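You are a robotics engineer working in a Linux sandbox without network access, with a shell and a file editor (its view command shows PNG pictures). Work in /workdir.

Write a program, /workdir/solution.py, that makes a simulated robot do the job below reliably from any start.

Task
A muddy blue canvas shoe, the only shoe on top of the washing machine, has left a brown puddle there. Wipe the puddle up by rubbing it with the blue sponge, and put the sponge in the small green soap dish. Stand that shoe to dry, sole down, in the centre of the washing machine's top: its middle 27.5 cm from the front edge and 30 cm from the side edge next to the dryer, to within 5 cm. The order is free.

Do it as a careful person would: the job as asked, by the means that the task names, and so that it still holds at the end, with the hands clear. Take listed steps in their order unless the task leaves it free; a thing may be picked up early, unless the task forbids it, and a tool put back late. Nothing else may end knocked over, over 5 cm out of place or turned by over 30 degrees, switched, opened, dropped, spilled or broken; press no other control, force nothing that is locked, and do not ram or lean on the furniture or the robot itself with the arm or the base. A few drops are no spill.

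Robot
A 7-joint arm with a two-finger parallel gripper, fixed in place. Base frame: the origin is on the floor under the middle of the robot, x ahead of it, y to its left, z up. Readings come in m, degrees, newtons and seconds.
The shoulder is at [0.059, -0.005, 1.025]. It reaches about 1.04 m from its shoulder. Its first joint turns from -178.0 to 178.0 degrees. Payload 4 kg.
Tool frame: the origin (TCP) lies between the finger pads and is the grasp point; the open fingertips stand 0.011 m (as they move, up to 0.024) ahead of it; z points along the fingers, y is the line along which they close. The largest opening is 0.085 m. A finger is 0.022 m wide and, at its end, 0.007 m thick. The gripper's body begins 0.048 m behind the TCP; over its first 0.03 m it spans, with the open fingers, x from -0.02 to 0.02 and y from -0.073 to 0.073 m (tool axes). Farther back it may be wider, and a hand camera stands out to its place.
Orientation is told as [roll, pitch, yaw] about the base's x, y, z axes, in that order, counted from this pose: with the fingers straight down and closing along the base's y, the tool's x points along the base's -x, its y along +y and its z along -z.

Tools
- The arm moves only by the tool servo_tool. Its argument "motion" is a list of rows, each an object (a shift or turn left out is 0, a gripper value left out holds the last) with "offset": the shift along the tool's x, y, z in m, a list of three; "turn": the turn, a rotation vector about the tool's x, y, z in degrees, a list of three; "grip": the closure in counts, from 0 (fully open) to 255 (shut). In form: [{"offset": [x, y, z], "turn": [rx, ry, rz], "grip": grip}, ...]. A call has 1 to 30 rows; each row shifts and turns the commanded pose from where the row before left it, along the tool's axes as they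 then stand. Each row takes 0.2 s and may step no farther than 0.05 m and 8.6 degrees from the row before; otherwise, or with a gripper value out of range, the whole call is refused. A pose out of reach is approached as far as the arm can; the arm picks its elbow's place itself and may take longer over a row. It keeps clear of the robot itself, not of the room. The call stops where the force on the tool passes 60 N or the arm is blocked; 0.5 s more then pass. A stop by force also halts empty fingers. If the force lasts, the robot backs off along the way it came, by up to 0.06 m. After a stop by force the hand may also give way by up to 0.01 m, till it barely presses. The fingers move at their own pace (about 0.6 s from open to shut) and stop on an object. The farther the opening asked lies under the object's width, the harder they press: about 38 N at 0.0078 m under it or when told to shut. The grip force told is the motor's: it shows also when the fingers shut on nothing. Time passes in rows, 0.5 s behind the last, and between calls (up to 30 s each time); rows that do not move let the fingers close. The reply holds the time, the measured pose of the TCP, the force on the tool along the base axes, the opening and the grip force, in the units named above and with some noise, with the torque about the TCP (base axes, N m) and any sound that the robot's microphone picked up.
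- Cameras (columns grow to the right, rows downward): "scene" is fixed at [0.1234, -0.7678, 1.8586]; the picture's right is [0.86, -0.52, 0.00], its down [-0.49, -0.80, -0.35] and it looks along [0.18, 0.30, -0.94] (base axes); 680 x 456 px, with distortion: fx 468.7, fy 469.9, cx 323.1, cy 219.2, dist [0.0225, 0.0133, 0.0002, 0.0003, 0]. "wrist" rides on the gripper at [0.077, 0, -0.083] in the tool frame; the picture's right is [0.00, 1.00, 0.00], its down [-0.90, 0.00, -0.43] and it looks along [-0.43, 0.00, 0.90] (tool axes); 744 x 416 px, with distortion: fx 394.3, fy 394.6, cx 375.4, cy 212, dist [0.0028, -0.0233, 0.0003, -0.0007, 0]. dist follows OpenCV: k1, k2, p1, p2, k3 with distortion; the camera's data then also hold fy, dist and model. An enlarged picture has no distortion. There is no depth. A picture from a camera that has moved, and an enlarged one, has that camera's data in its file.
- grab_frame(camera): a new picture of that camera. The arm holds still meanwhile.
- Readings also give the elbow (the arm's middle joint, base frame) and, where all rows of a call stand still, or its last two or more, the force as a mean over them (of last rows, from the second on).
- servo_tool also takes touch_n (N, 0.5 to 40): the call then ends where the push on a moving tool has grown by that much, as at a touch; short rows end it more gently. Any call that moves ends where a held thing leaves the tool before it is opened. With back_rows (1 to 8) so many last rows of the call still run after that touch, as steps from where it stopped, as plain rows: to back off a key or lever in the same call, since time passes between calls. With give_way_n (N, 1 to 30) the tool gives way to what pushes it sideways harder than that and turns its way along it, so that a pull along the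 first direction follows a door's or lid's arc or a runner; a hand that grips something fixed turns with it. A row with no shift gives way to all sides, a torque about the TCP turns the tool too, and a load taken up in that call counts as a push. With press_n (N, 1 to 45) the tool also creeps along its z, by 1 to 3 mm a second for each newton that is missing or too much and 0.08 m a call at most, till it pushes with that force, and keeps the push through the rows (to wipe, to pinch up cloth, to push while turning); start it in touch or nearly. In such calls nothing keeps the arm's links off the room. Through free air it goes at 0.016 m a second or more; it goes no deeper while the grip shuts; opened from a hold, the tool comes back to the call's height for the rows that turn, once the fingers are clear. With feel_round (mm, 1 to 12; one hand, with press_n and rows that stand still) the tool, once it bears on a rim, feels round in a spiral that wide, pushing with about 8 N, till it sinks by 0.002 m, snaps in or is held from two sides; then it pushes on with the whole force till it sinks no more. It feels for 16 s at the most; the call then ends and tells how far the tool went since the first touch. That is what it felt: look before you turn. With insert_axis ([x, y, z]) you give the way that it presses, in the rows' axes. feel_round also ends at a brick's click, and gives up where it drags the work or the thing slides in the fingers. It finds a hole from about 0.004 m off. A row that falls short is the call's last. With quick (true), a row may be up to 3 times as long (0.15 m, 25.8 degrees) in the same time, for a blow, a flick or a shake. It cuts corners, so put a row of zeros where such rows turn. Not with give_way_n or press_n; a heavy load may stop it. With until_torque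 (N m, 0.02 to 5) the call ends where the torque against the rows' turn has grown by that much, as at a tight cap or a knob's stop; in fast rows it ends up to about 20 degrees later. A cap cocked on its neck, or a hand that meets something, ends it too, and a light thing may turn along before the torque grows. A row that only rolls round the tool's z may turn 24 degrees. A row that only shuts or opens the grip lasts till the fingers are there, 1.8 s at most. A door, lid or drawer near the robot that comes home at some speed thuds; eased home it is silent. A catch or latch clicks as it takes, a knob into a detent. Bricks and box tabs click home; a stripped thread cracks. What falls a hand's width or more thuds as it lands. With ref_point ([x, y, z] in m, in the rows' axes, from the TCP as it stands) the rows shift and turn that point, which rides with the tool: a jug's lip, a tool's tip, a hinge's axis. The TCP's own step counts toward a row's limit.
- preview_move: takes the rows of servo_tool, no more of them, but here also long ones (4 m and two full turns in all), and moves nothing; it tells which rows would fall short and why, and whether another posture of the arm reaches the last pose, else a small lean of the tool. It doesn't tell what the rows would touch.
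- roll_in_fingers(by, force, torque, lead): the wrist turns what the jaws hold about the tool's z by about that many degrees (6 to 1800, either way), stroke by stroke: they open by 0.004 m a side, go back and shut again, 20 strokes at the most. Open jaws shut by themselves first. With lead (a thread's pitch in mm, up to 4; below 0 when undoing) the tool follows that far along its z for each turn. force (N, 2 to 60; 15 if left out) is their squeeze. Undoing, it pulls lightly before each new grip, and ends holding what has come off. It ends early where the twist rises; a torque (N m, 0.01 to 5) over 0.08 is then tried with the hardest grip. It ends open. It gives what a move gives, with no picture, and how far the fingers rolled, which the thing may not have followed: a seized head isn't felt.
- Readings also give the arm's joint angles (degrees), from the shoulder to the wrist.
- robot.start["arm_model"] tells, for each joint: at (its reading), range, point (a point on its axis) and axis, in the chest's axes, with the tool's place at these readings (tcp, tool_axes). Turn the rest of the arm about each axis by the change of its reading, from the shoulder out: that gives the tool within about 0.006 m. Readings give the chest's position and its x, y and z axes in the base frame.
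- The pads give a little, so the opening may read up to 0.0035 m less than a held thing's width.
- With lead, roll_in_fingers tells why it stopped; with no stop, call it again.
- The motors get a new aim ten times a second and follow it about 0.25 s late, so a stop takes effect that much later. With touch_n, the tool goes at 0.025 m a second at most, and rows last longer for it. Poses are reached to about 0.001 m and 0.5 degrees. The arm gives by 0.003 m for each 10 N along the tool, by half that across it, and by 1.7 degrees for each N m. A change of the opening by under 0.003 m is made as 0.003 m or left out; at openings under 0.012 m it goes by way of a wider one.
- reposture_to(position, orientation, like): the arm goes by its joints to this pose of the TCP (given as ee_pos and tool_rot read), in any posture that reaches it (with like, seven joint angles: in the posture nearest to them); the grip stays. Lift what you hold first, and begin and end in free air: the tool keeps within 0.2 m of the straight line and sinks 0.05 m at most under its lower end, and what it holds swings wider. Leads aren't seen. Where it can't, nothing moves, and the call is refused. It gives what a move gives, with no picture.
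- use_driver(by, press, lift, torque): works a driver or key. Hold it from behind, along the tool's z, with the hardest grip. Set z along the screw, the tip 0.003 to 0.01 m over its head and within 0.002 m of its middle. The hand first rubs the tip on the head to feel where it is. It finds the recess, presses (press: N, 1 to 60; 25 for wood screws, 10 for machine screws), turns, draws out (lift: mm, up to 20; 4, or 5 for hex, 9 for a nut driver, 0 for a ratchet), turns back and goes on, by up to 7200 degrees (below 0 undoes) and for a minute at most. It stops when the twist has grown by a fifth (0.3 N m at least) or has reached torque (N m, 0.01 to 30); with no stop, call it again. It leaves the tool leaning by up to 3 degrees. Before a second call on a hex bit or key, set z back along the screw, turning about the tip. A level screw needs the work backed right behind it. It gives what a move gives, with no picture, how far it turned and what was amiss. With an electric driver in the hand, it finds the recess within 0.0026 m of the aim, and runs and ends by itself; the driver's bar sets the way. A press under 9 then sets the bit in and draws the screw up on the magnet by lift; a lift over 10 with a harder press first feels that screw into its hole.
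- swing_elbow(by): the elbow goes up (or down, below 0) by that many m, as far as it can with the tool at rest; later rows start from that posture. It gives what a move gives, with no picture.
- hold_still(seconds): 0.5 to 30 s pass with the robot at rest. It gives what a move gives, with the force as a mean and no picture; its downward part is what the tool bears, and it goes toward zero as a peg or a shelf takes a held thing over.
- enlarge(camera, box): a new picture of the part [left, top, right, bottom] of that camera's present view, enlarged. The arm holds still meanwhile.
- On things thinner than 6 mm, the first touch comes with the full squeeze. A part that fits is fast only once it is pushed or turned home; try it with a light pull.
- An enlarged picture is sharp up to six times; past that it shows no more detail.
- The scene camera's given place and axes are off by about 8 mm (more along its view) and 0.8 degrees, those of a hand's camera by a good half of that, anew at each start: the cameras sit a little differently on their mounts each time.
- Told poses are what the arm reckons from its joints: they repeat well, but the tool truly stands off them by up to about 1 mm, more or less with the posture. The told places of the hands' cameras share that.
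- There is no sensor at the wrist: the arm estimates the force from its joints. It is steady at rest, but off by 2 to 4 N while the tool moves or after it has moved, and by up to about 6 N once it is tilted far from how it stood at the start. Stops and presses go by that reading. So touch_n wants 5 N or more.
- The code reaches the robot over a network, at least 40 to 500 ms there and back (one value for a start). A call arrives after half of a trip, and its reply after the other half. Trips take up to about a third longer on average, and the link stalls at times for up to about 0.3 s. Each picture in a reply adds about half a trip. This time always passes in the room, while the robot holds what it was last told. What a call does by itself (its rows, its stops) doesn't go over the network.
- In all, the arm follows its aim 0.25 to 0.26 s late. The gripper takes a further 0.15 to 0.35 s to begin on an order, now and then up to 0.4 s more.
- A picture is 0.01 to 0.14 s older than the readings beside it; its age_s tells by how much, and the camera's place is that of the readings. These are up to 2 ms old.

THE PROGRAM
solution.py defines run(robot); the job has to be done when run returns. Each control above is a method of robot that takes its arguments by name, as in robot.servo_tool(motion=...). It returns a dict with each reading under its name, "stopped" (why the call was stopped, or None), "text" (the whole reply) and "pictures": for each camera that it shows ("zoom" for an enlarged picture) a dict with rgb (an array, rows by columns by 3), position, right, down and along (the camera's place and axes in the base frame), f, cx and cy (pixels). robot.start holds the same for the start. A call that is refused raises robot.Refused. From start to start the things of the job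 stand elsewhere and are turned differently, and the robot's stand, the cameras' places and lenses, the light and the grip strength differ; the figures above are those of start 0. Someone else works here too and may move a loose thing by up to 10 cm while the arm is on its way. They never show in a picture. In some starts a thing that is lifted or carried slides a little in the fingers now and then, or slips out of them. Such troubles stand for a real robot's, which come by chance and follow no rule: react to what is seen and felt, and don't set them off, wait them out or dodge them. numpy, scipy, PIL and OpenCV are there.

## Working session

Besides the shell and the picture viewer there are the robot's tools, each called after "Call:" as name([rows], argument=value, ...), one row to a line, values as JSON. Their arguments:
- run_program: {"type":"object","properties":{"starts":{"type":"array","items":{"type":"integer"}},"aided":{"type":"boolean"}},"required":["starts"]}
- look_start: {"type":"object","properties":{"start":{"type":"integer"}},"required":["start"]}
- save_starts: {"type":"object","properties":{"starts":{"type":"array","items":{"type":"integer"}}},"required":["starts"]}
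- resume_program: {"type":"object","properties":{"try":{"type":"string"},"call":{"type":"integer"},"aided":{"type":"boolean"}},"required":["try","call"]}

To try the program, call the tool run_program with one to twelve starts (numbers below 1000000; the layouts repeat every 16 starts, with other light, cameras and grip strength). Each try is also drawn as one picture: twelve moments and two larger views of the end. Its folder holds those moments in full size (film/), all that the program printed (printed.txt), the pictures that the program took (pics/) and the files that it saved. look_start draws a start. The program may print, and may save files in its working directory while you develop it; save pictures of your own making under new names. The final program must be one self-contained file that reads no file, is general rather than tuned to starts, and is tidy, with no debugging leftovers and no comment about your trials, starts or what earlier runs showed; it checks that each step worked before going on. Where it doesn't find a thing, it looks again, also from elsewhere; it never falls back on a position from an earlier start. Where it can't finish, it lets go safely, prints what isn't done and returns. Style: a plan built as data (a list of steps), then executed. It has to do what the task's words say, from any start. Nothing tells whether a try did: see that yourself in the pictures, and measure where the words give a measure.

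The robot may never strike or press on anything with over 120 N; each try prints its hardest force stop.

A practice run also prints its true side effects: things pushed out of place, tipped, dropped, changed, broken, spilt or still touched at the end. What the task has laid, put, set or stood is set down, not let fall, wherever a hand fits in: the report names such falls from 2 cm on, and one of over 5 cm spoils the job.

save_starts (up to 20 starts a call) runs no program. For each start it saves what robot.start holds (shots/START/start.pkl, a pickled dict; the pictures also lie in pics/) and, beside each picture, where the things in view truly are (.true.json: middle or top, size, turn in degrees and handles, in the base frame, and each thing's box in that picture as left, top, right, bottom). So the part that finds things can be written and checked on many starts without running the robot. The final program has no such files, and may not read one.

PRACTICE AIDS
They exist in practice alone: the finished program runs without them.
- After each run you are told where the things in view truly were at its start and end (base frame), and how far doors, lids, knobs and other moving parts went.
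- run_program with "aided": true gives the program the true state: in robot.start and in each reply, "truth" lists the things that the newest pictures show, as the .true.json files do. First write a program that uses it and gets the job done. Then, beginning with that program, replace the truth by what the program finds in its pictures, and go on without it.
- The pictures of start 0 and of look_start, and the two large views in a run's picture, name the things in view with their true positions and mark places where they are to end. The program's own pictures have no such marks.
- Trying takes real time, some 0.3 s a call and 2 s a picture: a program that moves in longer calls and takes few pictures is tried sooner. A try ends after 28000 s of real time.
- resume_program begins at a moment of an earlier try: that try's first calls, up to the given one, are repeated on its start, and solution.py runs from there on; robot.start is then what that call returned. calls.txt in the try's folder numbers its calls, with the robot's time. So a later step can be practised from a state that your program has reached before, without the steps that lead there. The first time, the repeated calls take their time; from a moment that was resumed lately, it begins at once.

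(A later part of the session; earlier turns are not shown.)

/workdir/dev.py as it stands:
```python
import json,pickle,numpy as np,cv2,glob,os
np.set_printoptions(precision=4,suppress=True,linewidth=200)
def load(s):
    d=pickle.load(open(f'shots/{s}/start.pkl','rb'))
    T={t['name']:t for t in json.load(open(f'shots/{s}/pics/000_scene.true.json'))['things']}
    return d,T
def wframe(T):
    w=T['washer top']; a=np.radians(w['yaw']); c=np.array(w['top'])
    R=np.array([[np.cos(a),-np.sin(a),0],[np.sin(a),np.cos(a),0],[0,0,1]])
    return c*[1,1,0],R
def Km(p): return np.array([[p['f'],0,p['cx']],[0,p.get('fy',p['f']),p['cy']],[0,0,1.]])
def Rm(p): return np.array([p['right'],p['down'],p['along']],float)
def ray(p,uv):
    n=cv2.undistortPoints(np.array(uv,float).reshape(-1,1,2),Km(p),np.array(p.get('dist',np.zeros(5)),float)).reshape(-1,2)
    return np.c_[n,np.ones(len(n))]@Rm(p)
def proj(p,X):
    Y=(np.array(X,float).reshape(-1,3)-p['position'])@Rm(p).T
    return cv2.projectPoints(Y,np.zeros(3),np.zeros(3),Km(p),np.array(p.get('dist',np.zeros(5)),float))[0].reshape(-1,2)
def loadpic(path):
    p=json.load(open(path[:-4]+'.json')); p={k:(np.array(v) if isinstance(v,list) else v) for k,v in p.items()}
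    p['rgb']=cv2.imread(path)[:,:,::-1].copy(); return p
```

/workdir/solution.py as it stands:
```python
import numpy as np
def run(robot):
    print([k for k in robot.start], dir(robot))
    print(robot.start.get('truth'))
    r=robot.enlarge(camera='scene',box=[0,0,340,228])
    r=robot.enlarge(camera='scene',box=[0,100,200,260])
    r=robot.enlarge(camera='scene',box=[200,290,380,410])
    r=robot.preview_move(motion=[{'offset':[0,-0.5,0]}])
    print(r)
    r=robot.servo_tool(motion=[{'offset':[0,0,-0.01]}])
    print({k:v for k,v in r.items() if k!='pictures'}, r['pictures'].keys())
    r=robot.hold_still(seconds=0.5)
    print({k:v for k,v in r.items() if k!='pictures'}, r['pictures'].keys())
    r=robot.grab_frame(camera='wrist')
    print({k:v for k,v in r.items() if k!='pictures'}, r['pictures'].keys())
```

Call:
run_program(starts=[2], aided=true)

```text
start 2: the program ran to its end; ended at 3 s after 7 calls; force stops 0; side effects: none; picture: runs/003_start2/film.png
truly, at the start (base frame, m): blue sponge middle [0.262, -0.643, 0.865]; soap dish middle [0.511, -0.541, 0.86], turned 29.0 degrees; canvas shoe middle [0.11, -0.674, 0.897], turned 152.0 degrees; washer top top [0.35, -0.59, 0.85], turned -135.0 degrees; washer power button middle [0.045, -0.498, 0.76], slid to -0.0 (shut 0.0, open 0.002); washer program dial middle [0.149, -0.382, 0.776], turned to -0.0 degrees (shut 0.0, open 315.0); washer start button middle [-0.029, -0.572, 0.76], slid to -0.0 (shut 0.0, open 0.002)
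truly, at the end (base frame, m): blue sponge middle [0.262, -0.643, 0.865]; soap dish middle [0.511, -0.541, 0.86], turned 29.0 degrees; canvas shoe middle [0.11, -0.674, 0.897], turned 152.0 degrees; washer top top [0.35, -0.59, 0.85], turned -135.0 degrees; washer power button middle [0.045, -0.498, 0.76], slid to -0.0 (shut 0.0, open 0.002); washer program dial middle [0.149, -0.382, 0.776], turned to -0.0 degrees (shut 0.0, open 315.0); washer start button middle [-0.029, -0.572, 0.76], slid to -0.0 (shut 0.0, open 0.002)
truly, parts that move: washer power button slides from 0 (shut) to 2 (open) mm: -0 at the start, -0 to -0 on the way, -0 at the end; washer program dial turns from 0 (shut) to 315 (open) degrees: -0 at the start, -0 to -0 on the way, -0 at the end; washer start button slides from 0 (shut) to 2 (open) mm: -0 at the start, -0 to -0 on the way, -0 at the end
0.0, 0.0001, 1.0248], 'chest axes': [[1.0, 0.0, 0.0], [0.0, 1.0, 0.0], [0.0, 0.0, 1.0]], 'truth': [{'name': 'blue sponge', 'centre': [0.262, -0.643, 0.865], 'corners': [[0.317, -0.656, 0.863], [0.249, -0.588, 0.867], [0.207, -0.631, 0.867], [0.274, -0.699, 0.867]], 'top_z': 0.88}, {'name': 'soap dish', 'centre': [0.511, -0.541, 0.86], 'size': [0.115, 0.08, 0.02], 'yaw': 29.0, 'tilt': 0, 'foot_top_z': [0.85, 0.87]}, {'name': 'canvas shoe', 'centre': [0.11, -0.674, 0.897], 'size': [0.251, 0.094, 0.094], 'yaw': 152.0, 'tilt': 0, 'foot_top_z': [0.85, 0.944]}, {'name': 'washer top', 'top': [0.35, -0.59, 0.85], 'size': [0.58, 0.53], 'yaw': -135.0}, {'name': 'washer power button', 'centre': [0.045, -0.498, 0.76], 'handles': [[0.044, -0.496, 0.76]], 'moves': 'slides', 'axis': [0.71, -0.71, 0.0], 'now': -0.0, 'shut_open': [0.0, 0.002]}, {'name': 'washer program dial', 'centre': [0.149, -0.382, 0.776], 'handles':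 [[0.148, -0.381, 0.776]], 'moves': 'turns', 'axis': [0.71, -0.71, 0.0], 'pivot': [0.156, -0.39, 0.776], 'now': -0.0, 'shut_open': [0.0, 315.0]}, {'name': 'washer start button', 'centre': [-0.029, -0.572, 0.76], 'handles': [[-0.03, -0.571, 0.76]], 'moves': 'slides', 'axis': [0.71, -0.71, 0.0], 'now': -0.0, 'shut_open': [0.0, 0.002]}]} dict_keys([])
{'stopped': None, 'text': 'taken', 'taken': '', 'truth': [{'name': 'blue sponge', 'centre': [0.262, -0.643, 0.865], 'corners': [[0.317, -0.656, 0.863], [0.249, -0.588, 0.867], [0.207, -0.631, 0.867], [0.274, -0.699, 0.867]], 'top_z': 0.88}, {'name': 'soap dish', 'centre': [0.511, -0.541, 0.86], 'size': [0.115, 0.08, 0.02], 'yaw': 29.0, 'tilt': 0, 'foot_top_z': [0.85, 0.87]}, {'name': 'canvas shoe', 'centre': [0.11, -0.674, 0.897], 'size': [0.251, 0.094, 0.094], 'yaw': 152.0, 'tilt': 0, 'foot_top_z': [0.85, 0.944]}, {'name': 'washer top', 'top': [0.35, -0.59, 0.85], 'size': [0.58, 0.53], 'yaw': -135.0}, {'name': 'washer power button', 'centre': [0.045, -0.498, 0.76], 'handles': [[0.044, -0.496, 0.76]], 'moves': 'slides', 'axis': [0.71, -0.71, 0.0], 'now': -0.0, 'shut_open': [0.0, 0.002]}, {'name': 'washer program dial', 'centre': [0.149, -0.382, 0.776], 'handles': [[0.148, -0.381, 0.776]], 'moves': 'turns', 'axis': [0.71, -0.71, 0.0], 'pivot': [0.156, -0.39, 0.776], 'now': -0.0, 'shut_open': [0.0, 315.0]}, {'name': 'washer start button', 'centre': [-0.029, -0.572, 0.76], 'handles': [[-0.03, -0.571, 0.76]], 'moves': 'slides', 'axis': [0.71, -0.71, 0.0], 'now': -0.0, 'shut_open': [0.0, 0.002]}]} dict_keys(['wrist'])
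```

```bash
cd /workdir; ls -R runs/003_start2; sed 's/.truth.: .*//' runs/003_start2/printed.txt | cut -c1-900; cat runs/003_start2/calls.txt; cat runs/003_start2/pics/*zoom*.json | head -c 1500
```

```text
runs/003_start2:
calls.txt
film
film.png
pics
printed.txt
solution.py

runs/003_start2/film:
00_0s.png
01_0s.png
02_0s.png
03_0s.png
04_0s.png
05_0s.png
06_3s.png
07_3s.png
08_3s.png
09_3s.png
10_3s.png
11_3s.png

runs/003_start2/pics:
000_scene.json
000_scene.png
000_wrist.json
000_wrist.png
001_zoom.json
001_zoom.png
002_zoom.json
002_zoom.png
003_zoom.json
003_zoom.png
007_wrist.json
007_wrist.png
['stopped', 'text', 'time_s', 'ee_pos', 'tool_rot', 'contact_force', 'wrist_torque', 'gripper_width', 'finger_force', 'joint angles', 'elbow', 'chest position', 'chest axes', 'truth', 'pictures', 'arm_model'] ['Refused', '__class__', '__copy__', '__deepcopy__', '__delattr__', '__dict__', '__dir__', '__doc__', '__eq__', '__firstlineno__', '__format__', '__ge__', '__getattr__', '__getattribute__', '__getstate__', '__gt__', '__hash__', '__init__', '__init_subclass__', '__le__', '__lt__', '__module__', '__ne__', '__new__', '__reduce__', '__reduce_ex__', '__repr__', '__setattr__', '__sizeof__', '__static_attributes__', '__str__', '__subclasshook__', '__weakref__', '_answer', '_n', 'start']
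[{'name': 'blue sponge', 'centre': [0.262, -0.643, 0.865], 'corners': [[0.317, -0.656, 0.863], [0.249, -0.588, 0.867], [0.207, -0.631, 0.867], [0.274, -0.699, 0.867]], 'top_z': 0.88}, {'name': 'soap dish', 'centre': [0.511, -0.541, 0.86], 'size': [0.115, 0.08, 0.02], 'yaw': 29.0, 'tilt': 0, 'foot_top_z': [0.85, 0.87]}, {'name': 'canvas shoe', 'centre': [0.11, -0.674, 0.897], 'size': [0.251, 0.094, 0.094], 'yaw': 152.0, 'tilt': 0, 'foot_top_z': [0.85, 0.944]}, {'name': 'washer top', 'top': [0.35, -0.59, 0.85], 'size': [0.58, 0.53], 'yaw': -135.0}, {'name': 'washer power button', 'centre': [0.045, -0.498, 0.76], 'handles': [[0.044, -0.496, 0.76]], 'moves': 'slides', 'axis': [0.71, -0.71, 0.0], 'now': -0.0, 'shut_open': [0.0, 0.002]}, {'name': 'washer program dial', 'centre': [0.149, -0.382, 0.776], 'handles': [[0.148, -0.381, 0.776]], 'moves': 'turns', 'axis': [0.71, -0.71, 0.0], 'pivot': 
{'stopped': None, 'text': 'would fall short: row 1 (row 1: joint 4, 6 at its end (1 is at the shoulder); short by 0.237 m and 0.0 degrees; no clear posture reaches the last pose from here)', 'would fall short': 'row 1 (row 1: joint 4, 6 at its end (1 is at the shoulder); short by 0.237 m and 0.0 degrees; no clear posture reaches the last pose from here)', 
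{'stopped': None, 'text': "time_s: 1.3\nee_pos: [-0.0468, -0.3736, 1.0768]\ntool_rot: [-0.1, 0.0, 0.1]\ncontact_force: [-1.9, -0.5, -0.2]\nwrist_torque: [0.11, -0.18, 0.03]\ngripper_width: 0.0851\nfinger_force: 0.0\njoint angles: [-105.5, 10.7, 0.8, 88.8, -0.1, 80.4, -73.6]\nelbow: [0.0339, -0.0741, 1.4379]\njoints allow a turn about the tool's z of: [100.0, -260.0]\nchest position: [-0.0, 0.0001, 1.0248]\nchest axes: [[1.0, 0.0, 0.0], [0.0, 1.0, 0.0], [0.0, 0.0, 1.0]]", 'time_s': 1.3, 'ee_pos': [-0.0468, -0.3736, 1.0768], 'tool_rot': [-0.1, 0.0, 0.1], 'contact_force': [-1.9, -0.5, -0.2], 'wrist_torque': [0.11, -0.18, 0.03], 'gripper_width': 0.0851, 'finger_force': 0.0, 'joint angles': [-105.5, 10.7, 0.8, 88.8, -0.1, 80.4, -73.6], 'elbow': [0.0339, -0.0741, 1.4379], "joints allow a turn about the tool's z of": [100.0, -260.0], 'chest position': [-0.0, 0.0001, 1.0248], 'chest axes': [[1.0
{'stopped': None, 'text': 'time_s: 2.4\nee_pos: [-0.0467, -0.3735, 1.0762]\ntool_rot: [0.0, 0.0, 0.1]\ncontact_force: [-1.9, -0.5, -0.2]\nmean force: [-1.86, -0.52, -0.22]\nwrist_torque: [0.11, -0.18, 0.02]\ngripper_width: 0.0851\nfinger_force: 0.1\njoint angles: [-105.5, 10.8, 0.7, 88.9, -0.1, 80.4, -73.6]\nelbow: [0.0339, -0.0741, 1.4379]\nchest position: [-0.0, 0.0001, 1.0248]\nchest axes: [[1.0, 0.0, 0.0], [0.0, 1.0, 0.0], [0.0, 0.0, 1.0]]', 'time_s': 2.4, 'ee_pos': [-0.0467, -0.3735, 1.0762], 'tool_rot': [0.0, 0.0, 0.1], 'contact_force': [-1.9, -0.5, -0.2], 'mean force': [-1.86, -0.52, -0.22], 'wrist_torque': [0.11, -0.18, 0.02], 'gripper_width': 0.0851, 'finger_force': 0.1, 'joint angles': [-105.5, 10.8, 0.7, 88.9, -0.1, 80.4, -73.6], 'elbow': [0.0339, -0.0741, 1.4379], 'chest position': [-0.0, 0.0001, 1.0248], 'chest axes': [[1.0, 0.0, 0.0], [0.0, 1.0, 0.0], [0.0, 0.0, 1.0]], 
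{'stopped': None, 'text': 'taken', 'taken': '', 
1 0.1 s enlarge
2 0.2 s enlarge
3 0.4 s enlarge
4 0.5 s preview_move
5 1.3 s servo_tool
6 2.4 s hold_still
7 2.5 s grab_frame
{"position": [0.21, -0.578, 1.9332], "right": [0.9694, -0.2456, 0.0], "down": [-0.2443, -0.9643, -0.1022], "along": [0.0251, 0.0991, -0.9948], "f": 1259.1, "cx": 645.3, "cy": 437.7, "age_s": 0.015}{"position": [0.21, -0.578, 1.9332], "right": [0.9694, -0.2456, 0.0], "down": [-0.2443, -0.9643, -0.1022], "along": [0.0251, 0.0991, -0.9948], "f": 1792.0, "cx": 974.4, "cy": 339.3, "age_s": 0.022}{"position": [0.21, -0.578, 1.9332], "right": [0.9694, -0.2456, 0.0], "down": [-0.2443, -0.9643, -0.1022], "along": [0.0251, 0.0991, -0.9948], "f": 2370.8, "cx": 465.0, "cy": -264.6, "age_s": 0.029}
```

View /workdir/runs/003_start2/film.png

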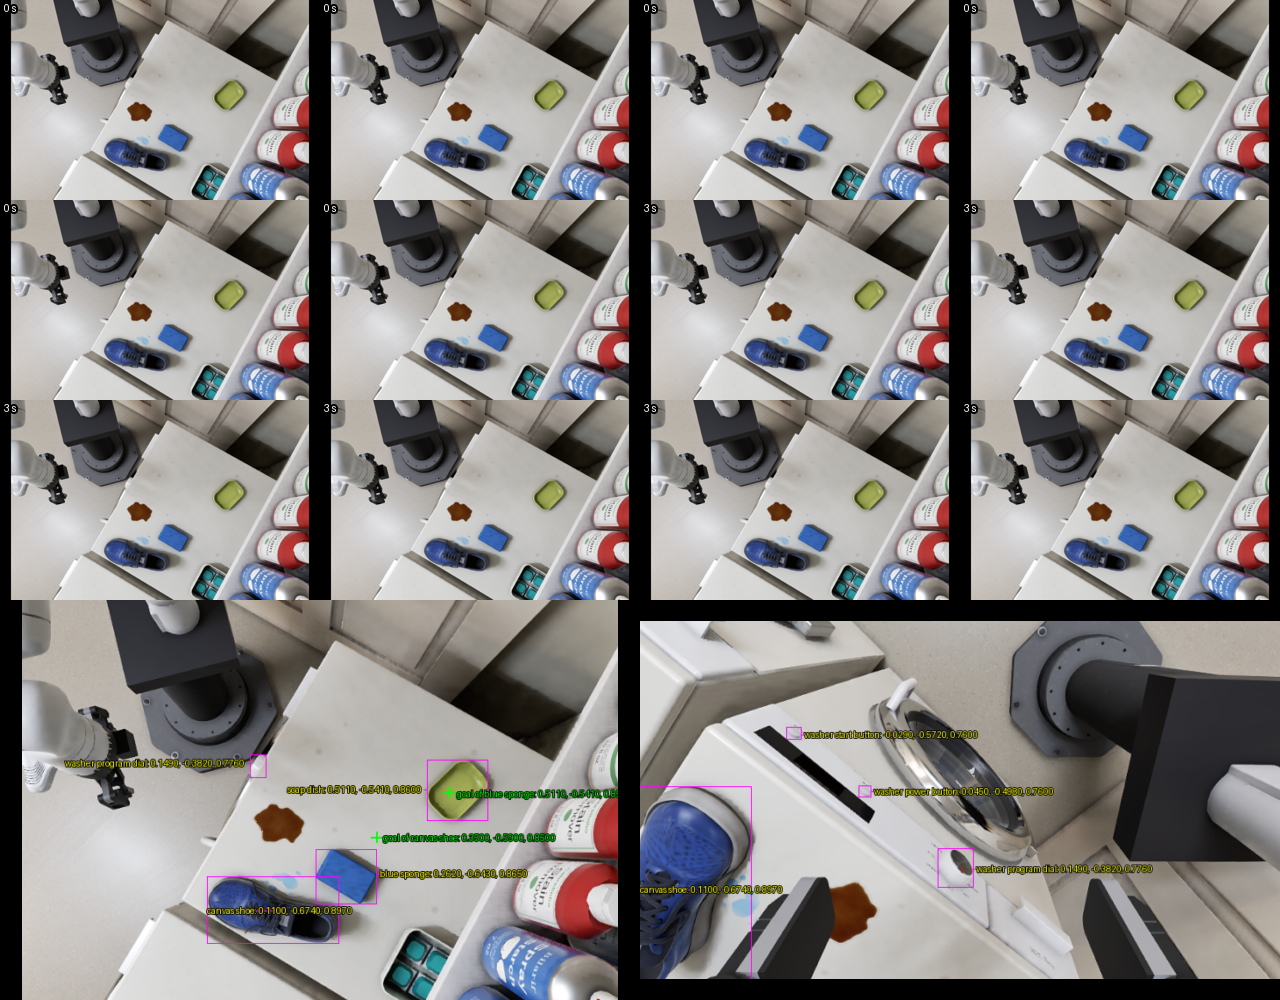

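View /workdir/runs/003_start2/pics/002_zoom.png

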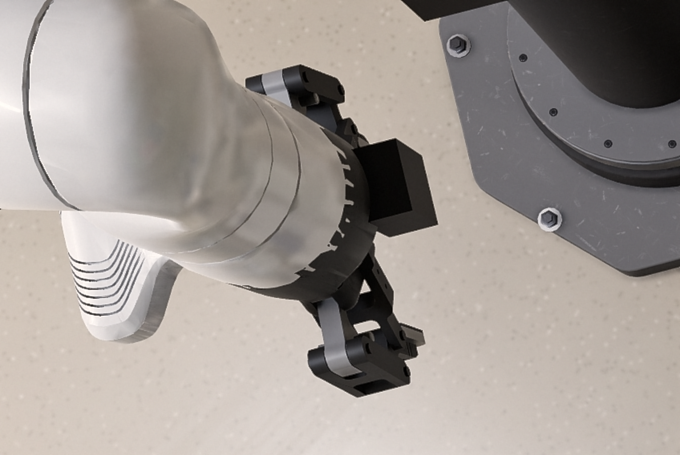

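View /workdir/runs/003_start2/pics/003_zoom.png

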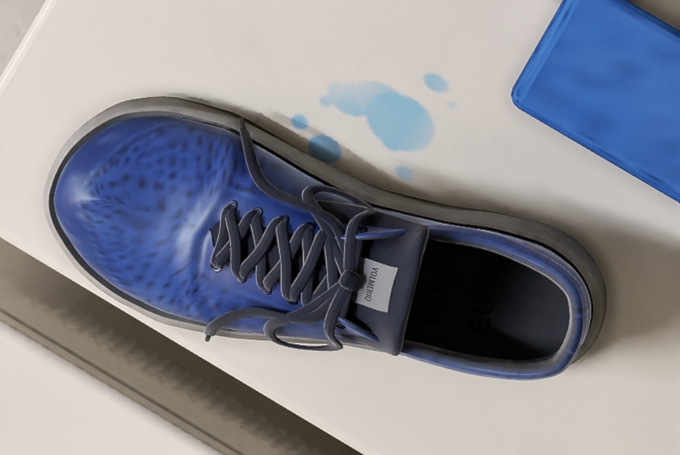

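```bash
cd /workdir; cat > shelf2.py <<'E'
from dev import *
from scipy.ndimage import map_coordinates,gaussian_filter
# sweep a line parallel to the washer's front and sum edge strength over starts
vs=np.arange(0.0,0.3,0.004); zs=np.arange(1.15,1.7,0.004)
S=np.zeros((len(zs),len(vs)))
for s in range(20):
    d,T=load(s); c,R=wframe(T); p=d['pictures']['scene']
    g=gaussian_filter(p['rgb'].astype(float),(2.5,2.5,0)); g/=g.mean()
    G=np.sqrt((np.gradient(g,axis=0)**2+np.gradient(g,axis=1)**2).sum(2)); G=np.minimum(G,0.03)
    us=np.linspace(-0.3,0.6,60)
    Z,V,U=np.meshgrid(zs,vs,us,indexing='ij')
    X=np.stack([U,V,Z],-1).reshape(-1,3)@R.T+c
    Y=(X-p['position'])@Rm(p).T; x=Y[:,0]/Y[:,2]; y=Y[:,1]/Y[:,2]; r2=x*x+y*y; k=1+p['dist'][0]*r2+p['dist'][1]*r2*r2
    px=x*k*p['f']+p['cx']; py=y*k*p['fy']+p['cy']
    val=map_coordinates(G,[py,px],order=1,cval=np.nan).reshape(Z.shape)
    m=np.nanmean(val,2); S+=np.nan_to_num(m,nan=0.012)
i,j=np.unravel_index(S.argmax(),S.shape);print(vs[j],zs[i])
cv2.imwrite('pics/shelf.png',cv2.resize(((S-S.min())/(S.max()-S.min())*255).astype(np.uint8),None,fx=4,fy=4))
ims=[]
for s in [0,4,5,6,9,13]:
    d,T=load(s); c,R=wframe(T); p=d['pictures']['scene']; im=p['rgb'][:,:,::-1].copy()
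    for v,z,col in [(0.086,1.27,(0,0,255)),(0.16,1.27,(0,255,0)),(0.13,1.4,(255,0,0))]:
        P=proj(p,np.array([[u,v,z] for u in np.linspace(-.35,.6,30)])@R.T+c)
        for q in P: cv2.circle(im,tuple(int(a) for a in q),2,col,-1)
    for a,b in [(-.3,-.275),(.3,-.275),(.3,.275),(-.3,.275)]:
        cv2.circle(im,tuple(int(a) for a in proj(p,np.array([a,b,.85])@R.T+c)[0]),2,(255,0,255),-1)
    ims.append(im)
cv2.imwrite('pics/shelf2.png',np.vstack([np.hstack(ims[i:i+2]) for i in (0,2,4)]))
E
python3 shelf2.py 2>/dev/null
```

```text
0.128 1.174
```

View /workdir/pics/shelf2.png

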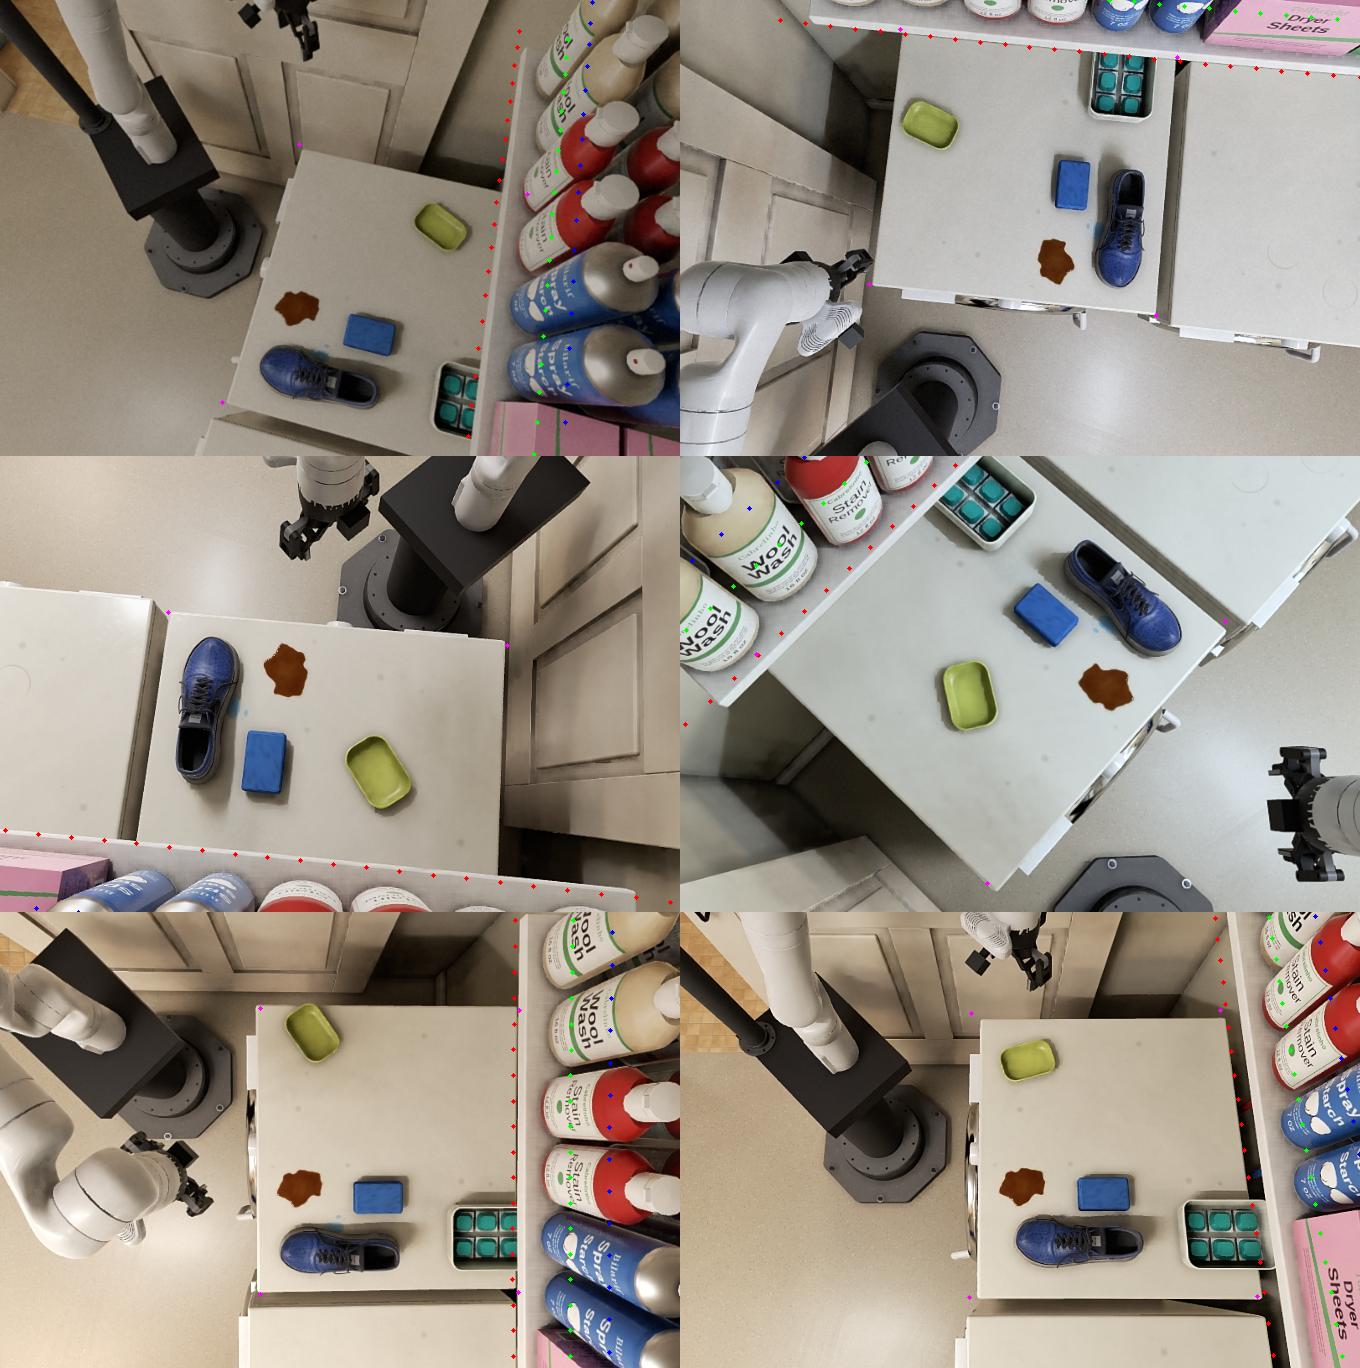

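```bash
cd /workdir; cat > lib_head.py <<'E'
import numpy as np, cv2, pickle
from scipy.spatial.transform import Rotation as Rot
np.set_printoptions(precision=4,suppress=True,linewidth=200)
R0=np.diag([-1.,1,-1])
class A:
    def __init__(s,robot):
        s.r=robot; s.last=robot.start; s.truth={}; s.upd(robot.start)
    def upd(s,r):
        if 'ee_pos' in r: s.last=r
        for t in r.get('truth',[]): s.truth[t['name']]=t
        if 'washer top' in s.truth:
            w=s.truth['washer top']; s.W=Rot.from_euler('z',w['yaw'],degrees=True).as_matrix(); s.c=np.array(w['top'])*[1,1,0]
        return r
    @property
    def p(s): return np.array(s.last['ee_pos'])
    @property
    def R(s): return Rot.from_euler('xyz',s.last['tool_rot'],degrees=True).as_matrix()@R0
    def w(s,*p): return s.W@np.array(p,float)+s.c
    def inw(s,p): return (np.array(p)-s.c)@s.W
    def ori(s,az,tilt=0,side=0):
        # tool x at azimuth az (washer frame), fingers pointing toward az by tilt
        return s.W@Rot.from_euler('z',az+180,degrees=True).as_matrix()@R0@Rot.from_euler('y',tilt,degrees=True).as_matrix()@Rot.from_euler('x',side,degrees=True).as_matrix()
    def rows(s,p0,Ra,p1,Rb,step=.04,turn=7):
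        rv=Rot.from_matrix(Ra.T@Rb).as_rotvec(degrees=True)
        n=int(max(1,np.ceil(np.linalg.norm(p1-p0)/step),np.ceil(np.linalg.norm(rv)/turn)))
        out=[];R=Ra
        for i in range(n):
            out.append({'offset':(R.T@(p1-p0)/n).tolist(),'turn':(rv/n).tolist()}); R=R@Rot.from_rotvec(rv/n,degrees=True).as_matrix()
        return out
    def go(s,p,R=None,step=.04,turn=7,tag='',**k):
        R=s.R if R is None else R
        rows=s.rows(s.p,s.R,np.array(p),R,step,turn)
        for i in range(0,len(rows),30):
            r=s.upd(s.r.servo_tool(motion=rows[i:i+30],**k))
            if r['stopped']: break
        s.log(tag+' err %s %.1f'%((s.p-p).round(4),np.degrees(Rot.from_matrix(s.R.T@R).magnitude())))
        return r
    def log(s,tag):
        r=s.last; print(tag,'t',r['time_s'],'p',s.inw(s.p),'F',r['contact_force'],'T',r['wrist_torque'],'w',r['gripper_width'],r['finger_force'],'q',r['joint angles'],'el',s.inw(r['elbow']).round(2),r['stopped'] or '',{k:v for k,v in r.items() if 'sound' in k or 'heard' in k} or '')
    def grip(s,g):
        r=s.upd(s.r.servo_tool(motion=[{'grip':int(g)}])); s.log('grip %d'%g); return r
    def pic(s,c='wrist'): return s.upd(s.r.grab_frame(camera=c))['pictures'][c]
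    def zoom(s,c,box): return s.upd(s.r.enlarge(camera=c,box=box))['pictures']['zoom']
    def tell(s,*names):
        for n in names:
            t=s.truth[n]; print('   ',n,s.inw(t['centre']),{k:v for k,v in t.items() if k in('yaw','tilt','foot_top_z','top_z','size')},s.inw(t['corners']).round(3).tolist() if 'corners' in t else '')
E
cat > ex.py <<'E'
def run(robot):
    a=A(robot)
    a.go(a.w(0,-.3,1.12),a.ori(20,0))
    a.go(a.w(0,-.25,1.1),a.ori(90,25)); a.pic(); a.pic('scene')
    a.go(a.w(0,-.2,1.05),a.ori(90,70)); a.pic()
    a.go(a.w(0,-.15,1.05),a.ori(90,95)); a.pic(); a.pic('scene')
    a.go(a.w(-0.1,-.15,1.0),a.ori(100,95)); a.pic()
    a.go(a.w(0,-.25,1.1),a.ori(90,25))
    a.go(a.w(0.2,-.15,1.06),a.ori(90,25)); a.pic()
    a.go(a.w(0.2,-.25,1.0),a.ori(90,50)); a.pic()
    a.go(a.w(0.05,-.12,1.0),a.ori(0,45)); a.pic()
    a.go(a.w(0.03,-.12,0.93),a.ori(0,60)); a.pic()
    a.zoom('wrist',[200,0,600,300])
    a.go(a.w(0.05,-.12,1.05),a.ori(0,45))
E
cat lib_head.py ex.py > solution.py
```

```text
(no output)
```

Call:
run_program(starts=[3], aided=true)

```text
start 3: the program ran to its end; ended at 27 s after 22 calls; force stops 0; side effects: none; picture: runs/004_start3/film.png
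truly, at the start (base frame, m): blue sponge middle [0.227, -0.679, 0.865]; soap dish middle [0.461, -0.629, 0.86], turned 13.0 degrees; canvas shoe middle [0.092, -0.7, 0.897], turned 135.0 degrees; washer top top [0.315, -0.626, 0.85], turned -135.0 degrees; washer program dial middle [0.114, -0.418, 0.776], turned to -0.0 degrees (shut 0.0, open 315.0); washer soap drawer middle [0.306, -0.355, 0.77], slid to 0.0 (shut 0.0, open 0.2)
truly, at the end (base frame, m): blue sponge middle [0.227, -0.679, 0.865]; soap dish middle [0.461, -0.629, 0.86], turned 13.0 degrees; canvas shoe middle [0.092, -0.7, 0.897], turned 135.0 degrees; washer top top [0.315, -0.626, 0.85], turned -135.0 degrees; washer program dial middle [0.114, -0.418, 0.776], turned to -0.0 degrees (shut 0.0, open 315.0); laundry pod middle [0.316, -0.843, 0.862], turned -47.0 degrees; laundry pod middle [0.278, -0.881, 0.862], turned -47.0 degrees; washer soap drawer middle [0.306, -0.355, 0.77], slid to 0.0 (shut 0.0, open 0.2); laundry pod middle [0.352, -0.879, 0.862], turned -46.0 degrees; pod tub middle [0.333, -0.898, 0.875], turned -45.0 degrees; laundry pod middle [0.314, -0.917, 0.862], turned -46.0 degrees; stain remover middle [0.401, -0.72, 1.385], turned -135.0 degrees; stain remover middle [0.456, -0.663, 1.385], turned -134.0 degrees; spray starch middle [0.352, -0.779, 1.393], turned -131.0 degrees; laundry pod middle [0.388, -0.915, 0.862], turned -44.0 degrees; spray starch middle [0.305, -0.832, 1.393], turned -120.0 degrees
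truly, parts that move: washer program dial turns from 0 (shut) to 315 (open) degrees: -0 at the start, -0 to -0 on the way, -0 at the end; washer soap drawer slides from 0 (shut) to 200 (open) mm: 0 at the start, 0 to 0 on the way, 0 at the end; dryer water tank slides from 0 (shut) to 200 (open) mm: 0 at the start, 0 to 0 on the way, 0 at the end; washer power button slides from 0 (shut) to 2 (open) mm: -0 at the start, -0 to -0 on the way, -0 at the end
 err [ 0.0001  0.0002 -0.0002] 0.3 t 2.6 p [-0.0002 -0.3     1.1198] F [1.7, 1.6, 1.2] T [-0.24, 0.23, 0.03] w 0.0853 0.1 q [-82.5, 14.1, 2.4, 76.5, -0.7, 89.7, -30.1] el [-0.2  -0.54  1.43]  
 err [-0.0004  0.0004  0.0013] 0.6 t 5.5 p [-0.     -0.2506  1.1013] F [0.1, 0.9, 1.2] T [0.1, 0.18, 0.05] w 0.0853 0.1 q [-93.9, 6.3, -1.6, 95.1, -20.3, 62.1, 54.3] el [-0.22 -0.6   1.44]  
 err [ 0.0002 -0.     -0.0004] 0.2 t 8.2 p [-0.0001 -0.1998  1.0496] F [1.0, 1.2, 0.5] T [0.45, 0.16, -0.24] w 0.0853 0.1 q [-116.2, 18.7, -9.5, 130.3, -101.8, 56.2, 148.0] el [-0.13 -0.59  1.42]  
 err [ 0.0002 -0.0004  0.0002] 0.1 t 10.0 p [ 0.0001 -0.1496  1.0502] F [0.4, 0.0, 1.5] T [0.55, 0.3, -0.17] w 0.0853 0.1 q [-101.3, 42.2, 2.3, 132.9, -122.5, 93.7, 174.9] el [-0.02 -0.47  1.34]  
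 err [-0.0122 -0.0132  0.0096] 1.7 t 11.6 p [-0.082  -0.1493  1.0096] F [0.7, 0.6, 1.0] T [0.49, 0.24, -0.28] w 0.0853 0.1 q [-77.9, 53.0, 27.4, 138.4, -121.2, 117.3, 175.2] el [-0.07 -0.34  1.27]  
 err [-0.0006 -0.0004  0.    ] 0.3 t 15.0 p [ 0.0007 -0.2502  1.1   ] F [0.4, -0.3, 1.3] T [0.32, 0.2, -0.04] w 0.0853 0.0 q [-53.3, 7.4, 45.3, 95.9, -27.5, 65.3, 61.1] el [-0.25 -0.57  1.44]  
 err [-0.0004  0.0002  0.0012] 0.2 t 17.6 p [ 0.2002 -0.1504  1.0612] F [0.4, 0.9, 0.5] T [0.14, 0.21, -0.01] w 0.0853 0.1 q [-81.6, 41.0, 39.9, 55.4, -48.4, 81.7, 69.8] el [-0.09 -0.4   1.34]  
 err [ 0.0009 -0.0012 -0.0011] 0.2 t 19.9 p [ 0.2002 -0.2485  0.9989] F [1.0, 1.4, 0.9] T [0.2, 0.28, -0.24] w 0.0853 0.2 q [-108.5, 32.9, 15.5, 93.1, -68.1, 63.6, 114.1] el [-0.05 -0.53  1.38]  
 err [-0.0003  0.001  -0.0005] 0.2 t 24.1 p [ 0.0495 -0.1209  0.9995] F [1.5, -2.0, 2.3] T [0.55, -0.1, -0.19] w 0.0853 0.1 q [-41.6, 35.0, 23.1, 86.0, -142.1, -54.7, 83.8] el [-0.27 -0.38  1.37]  
 err [-0.0007  0.0001  0.    ] 0.3 t 25.6 p [ 0.0305 -0.1206  0.93  ] F [1.1, -0.4, 1.1] T [0.23, -0.16, -0.05] w 0.0853 0.0 q [-28.1, 48.4, 32.4, 95.1, -127.8, -48.7, 56.5] el [-0.35 -0.32  1.3 ]  
 err [0.0004 0.0001 0.0012] 0.5 t 27.4 p [ 0.0496 -0.1198  1.0512] F [0.8, -1.8, 0.5] T [0.31, -0.12, -0.09] w 0.0853 0.0 q [-42.3, 31.9, 22.5, 80.6, -144.1, -61.1, 90.0] el [-0.27 -0.4   1.38]
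```

```bash
cd /workdir; cat > mont.py <<'E'
import sys,cv2,numpy as np,glob
def mont(files,out,cols=2,w=744,h=420):
    ims=[]
    for f in files:
        im=cv2.imread(f); s=min(w/im.shape[1],h/im.shape[0]); im=cv2.resize(im,None,fx=s,fy=s,interpolation=cv2.INTER_AREA)
        c=np.zeros((h,w,3),np.uint8); c[:im.shape[0],:im.shape[1]]=im; cv2.putText(c,f.split('/')[-1][:-4],(5,18),0,.6,(0,0,255),2); ims.append(c)
    while len(ims)%cols: ims.append(ims[0]*0)
    cv2.imwrite(out,np.vstack([np.hstack(ims[i:i+cols]) for i in range(0,len(ims),cols)]))
if __name__=='__main__':
    cols=int(sys.argv[1]); w=min(744,1600//cols)
    mont(sys.argv[2:],'pics/m.png',cols,w,int(w*420/744))
E
python3 mont.py 2 $(ls runs/004_start3/pics/*.png | tail -n +3)
```

```text
(no output)
```

View /workdir/pics/m.png

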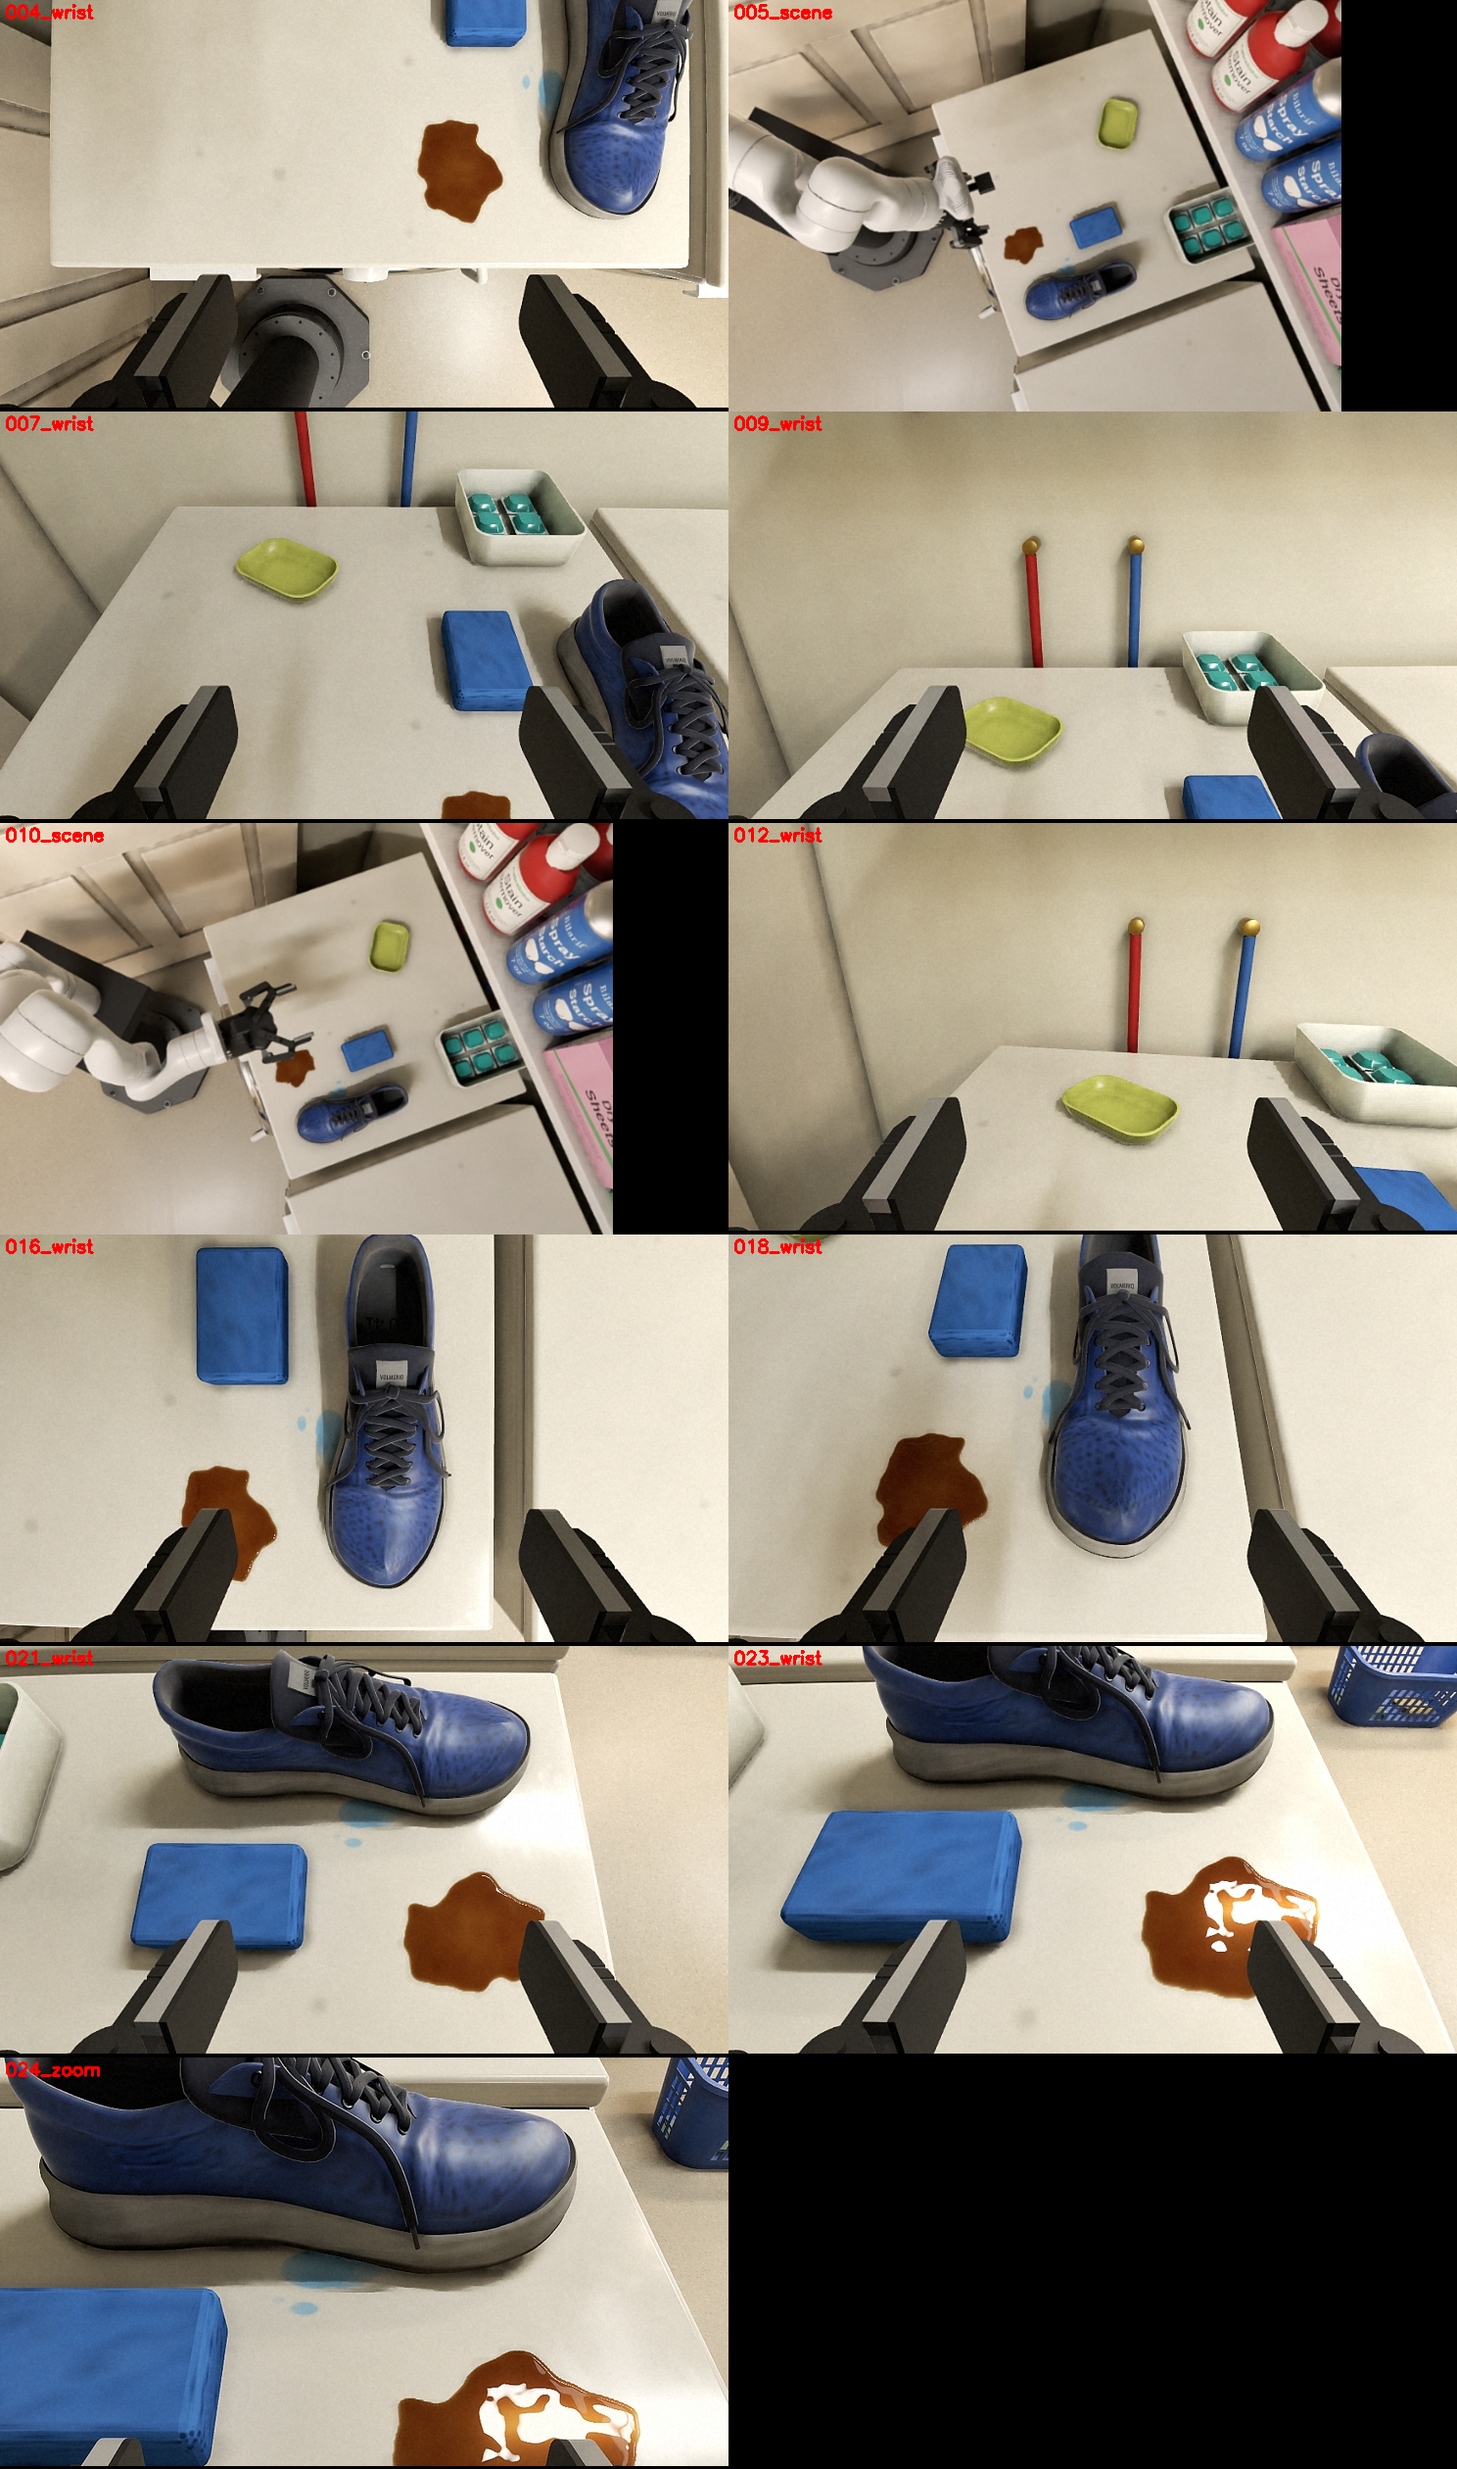

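```bash
cd /workdir; cat > ex.py <<'E'
def run(robot):
    a=A(robot)
    a.go(a.w(0,-.3,1.12),a.ori(20,0))
    R=a.ori(90,20)
    a.go(a.w(0.1,-.1,1.0),R); a.pic()
    a.grip(30)
    a.go(a.w(0.1,-.05,0.95),R); a.pic()
    a.go(a.w(0.1,-.030,0.883),R,step=.015); a.pic(); a.tell('blue sponge')
    for g in (70,85,100,115):
        a.grip(g)
    a.pic(); a.tell('blue sponge')
    a.go(a.w(0.1,-.030,0.95),R,step=.015); a.pic(); a.tell('blue sponge')
    a.go(a.w(0.09,-.13,0.89),R,step=.02)
    for z in (.885,.883,.881,.879,.877,.875):
        a.go(a.w(0.09,-.13,z),R)
    a.pic(); a.tell('blue sponge')
    a.go(a.w(0.09,-.13,0.879),R)
    a.go(a.p+a.W@[0,-.09,0],R,step=.01); a.pic(); a.tell('blue sponge')
    a.go(a.w(0.09,-.19,1.0),R,step=.02); a.pic();a.pic('scene'); a.tell('blue sponge')
E
cat lib_head.py ex.py > solution.py
```

```text
(no output)
```

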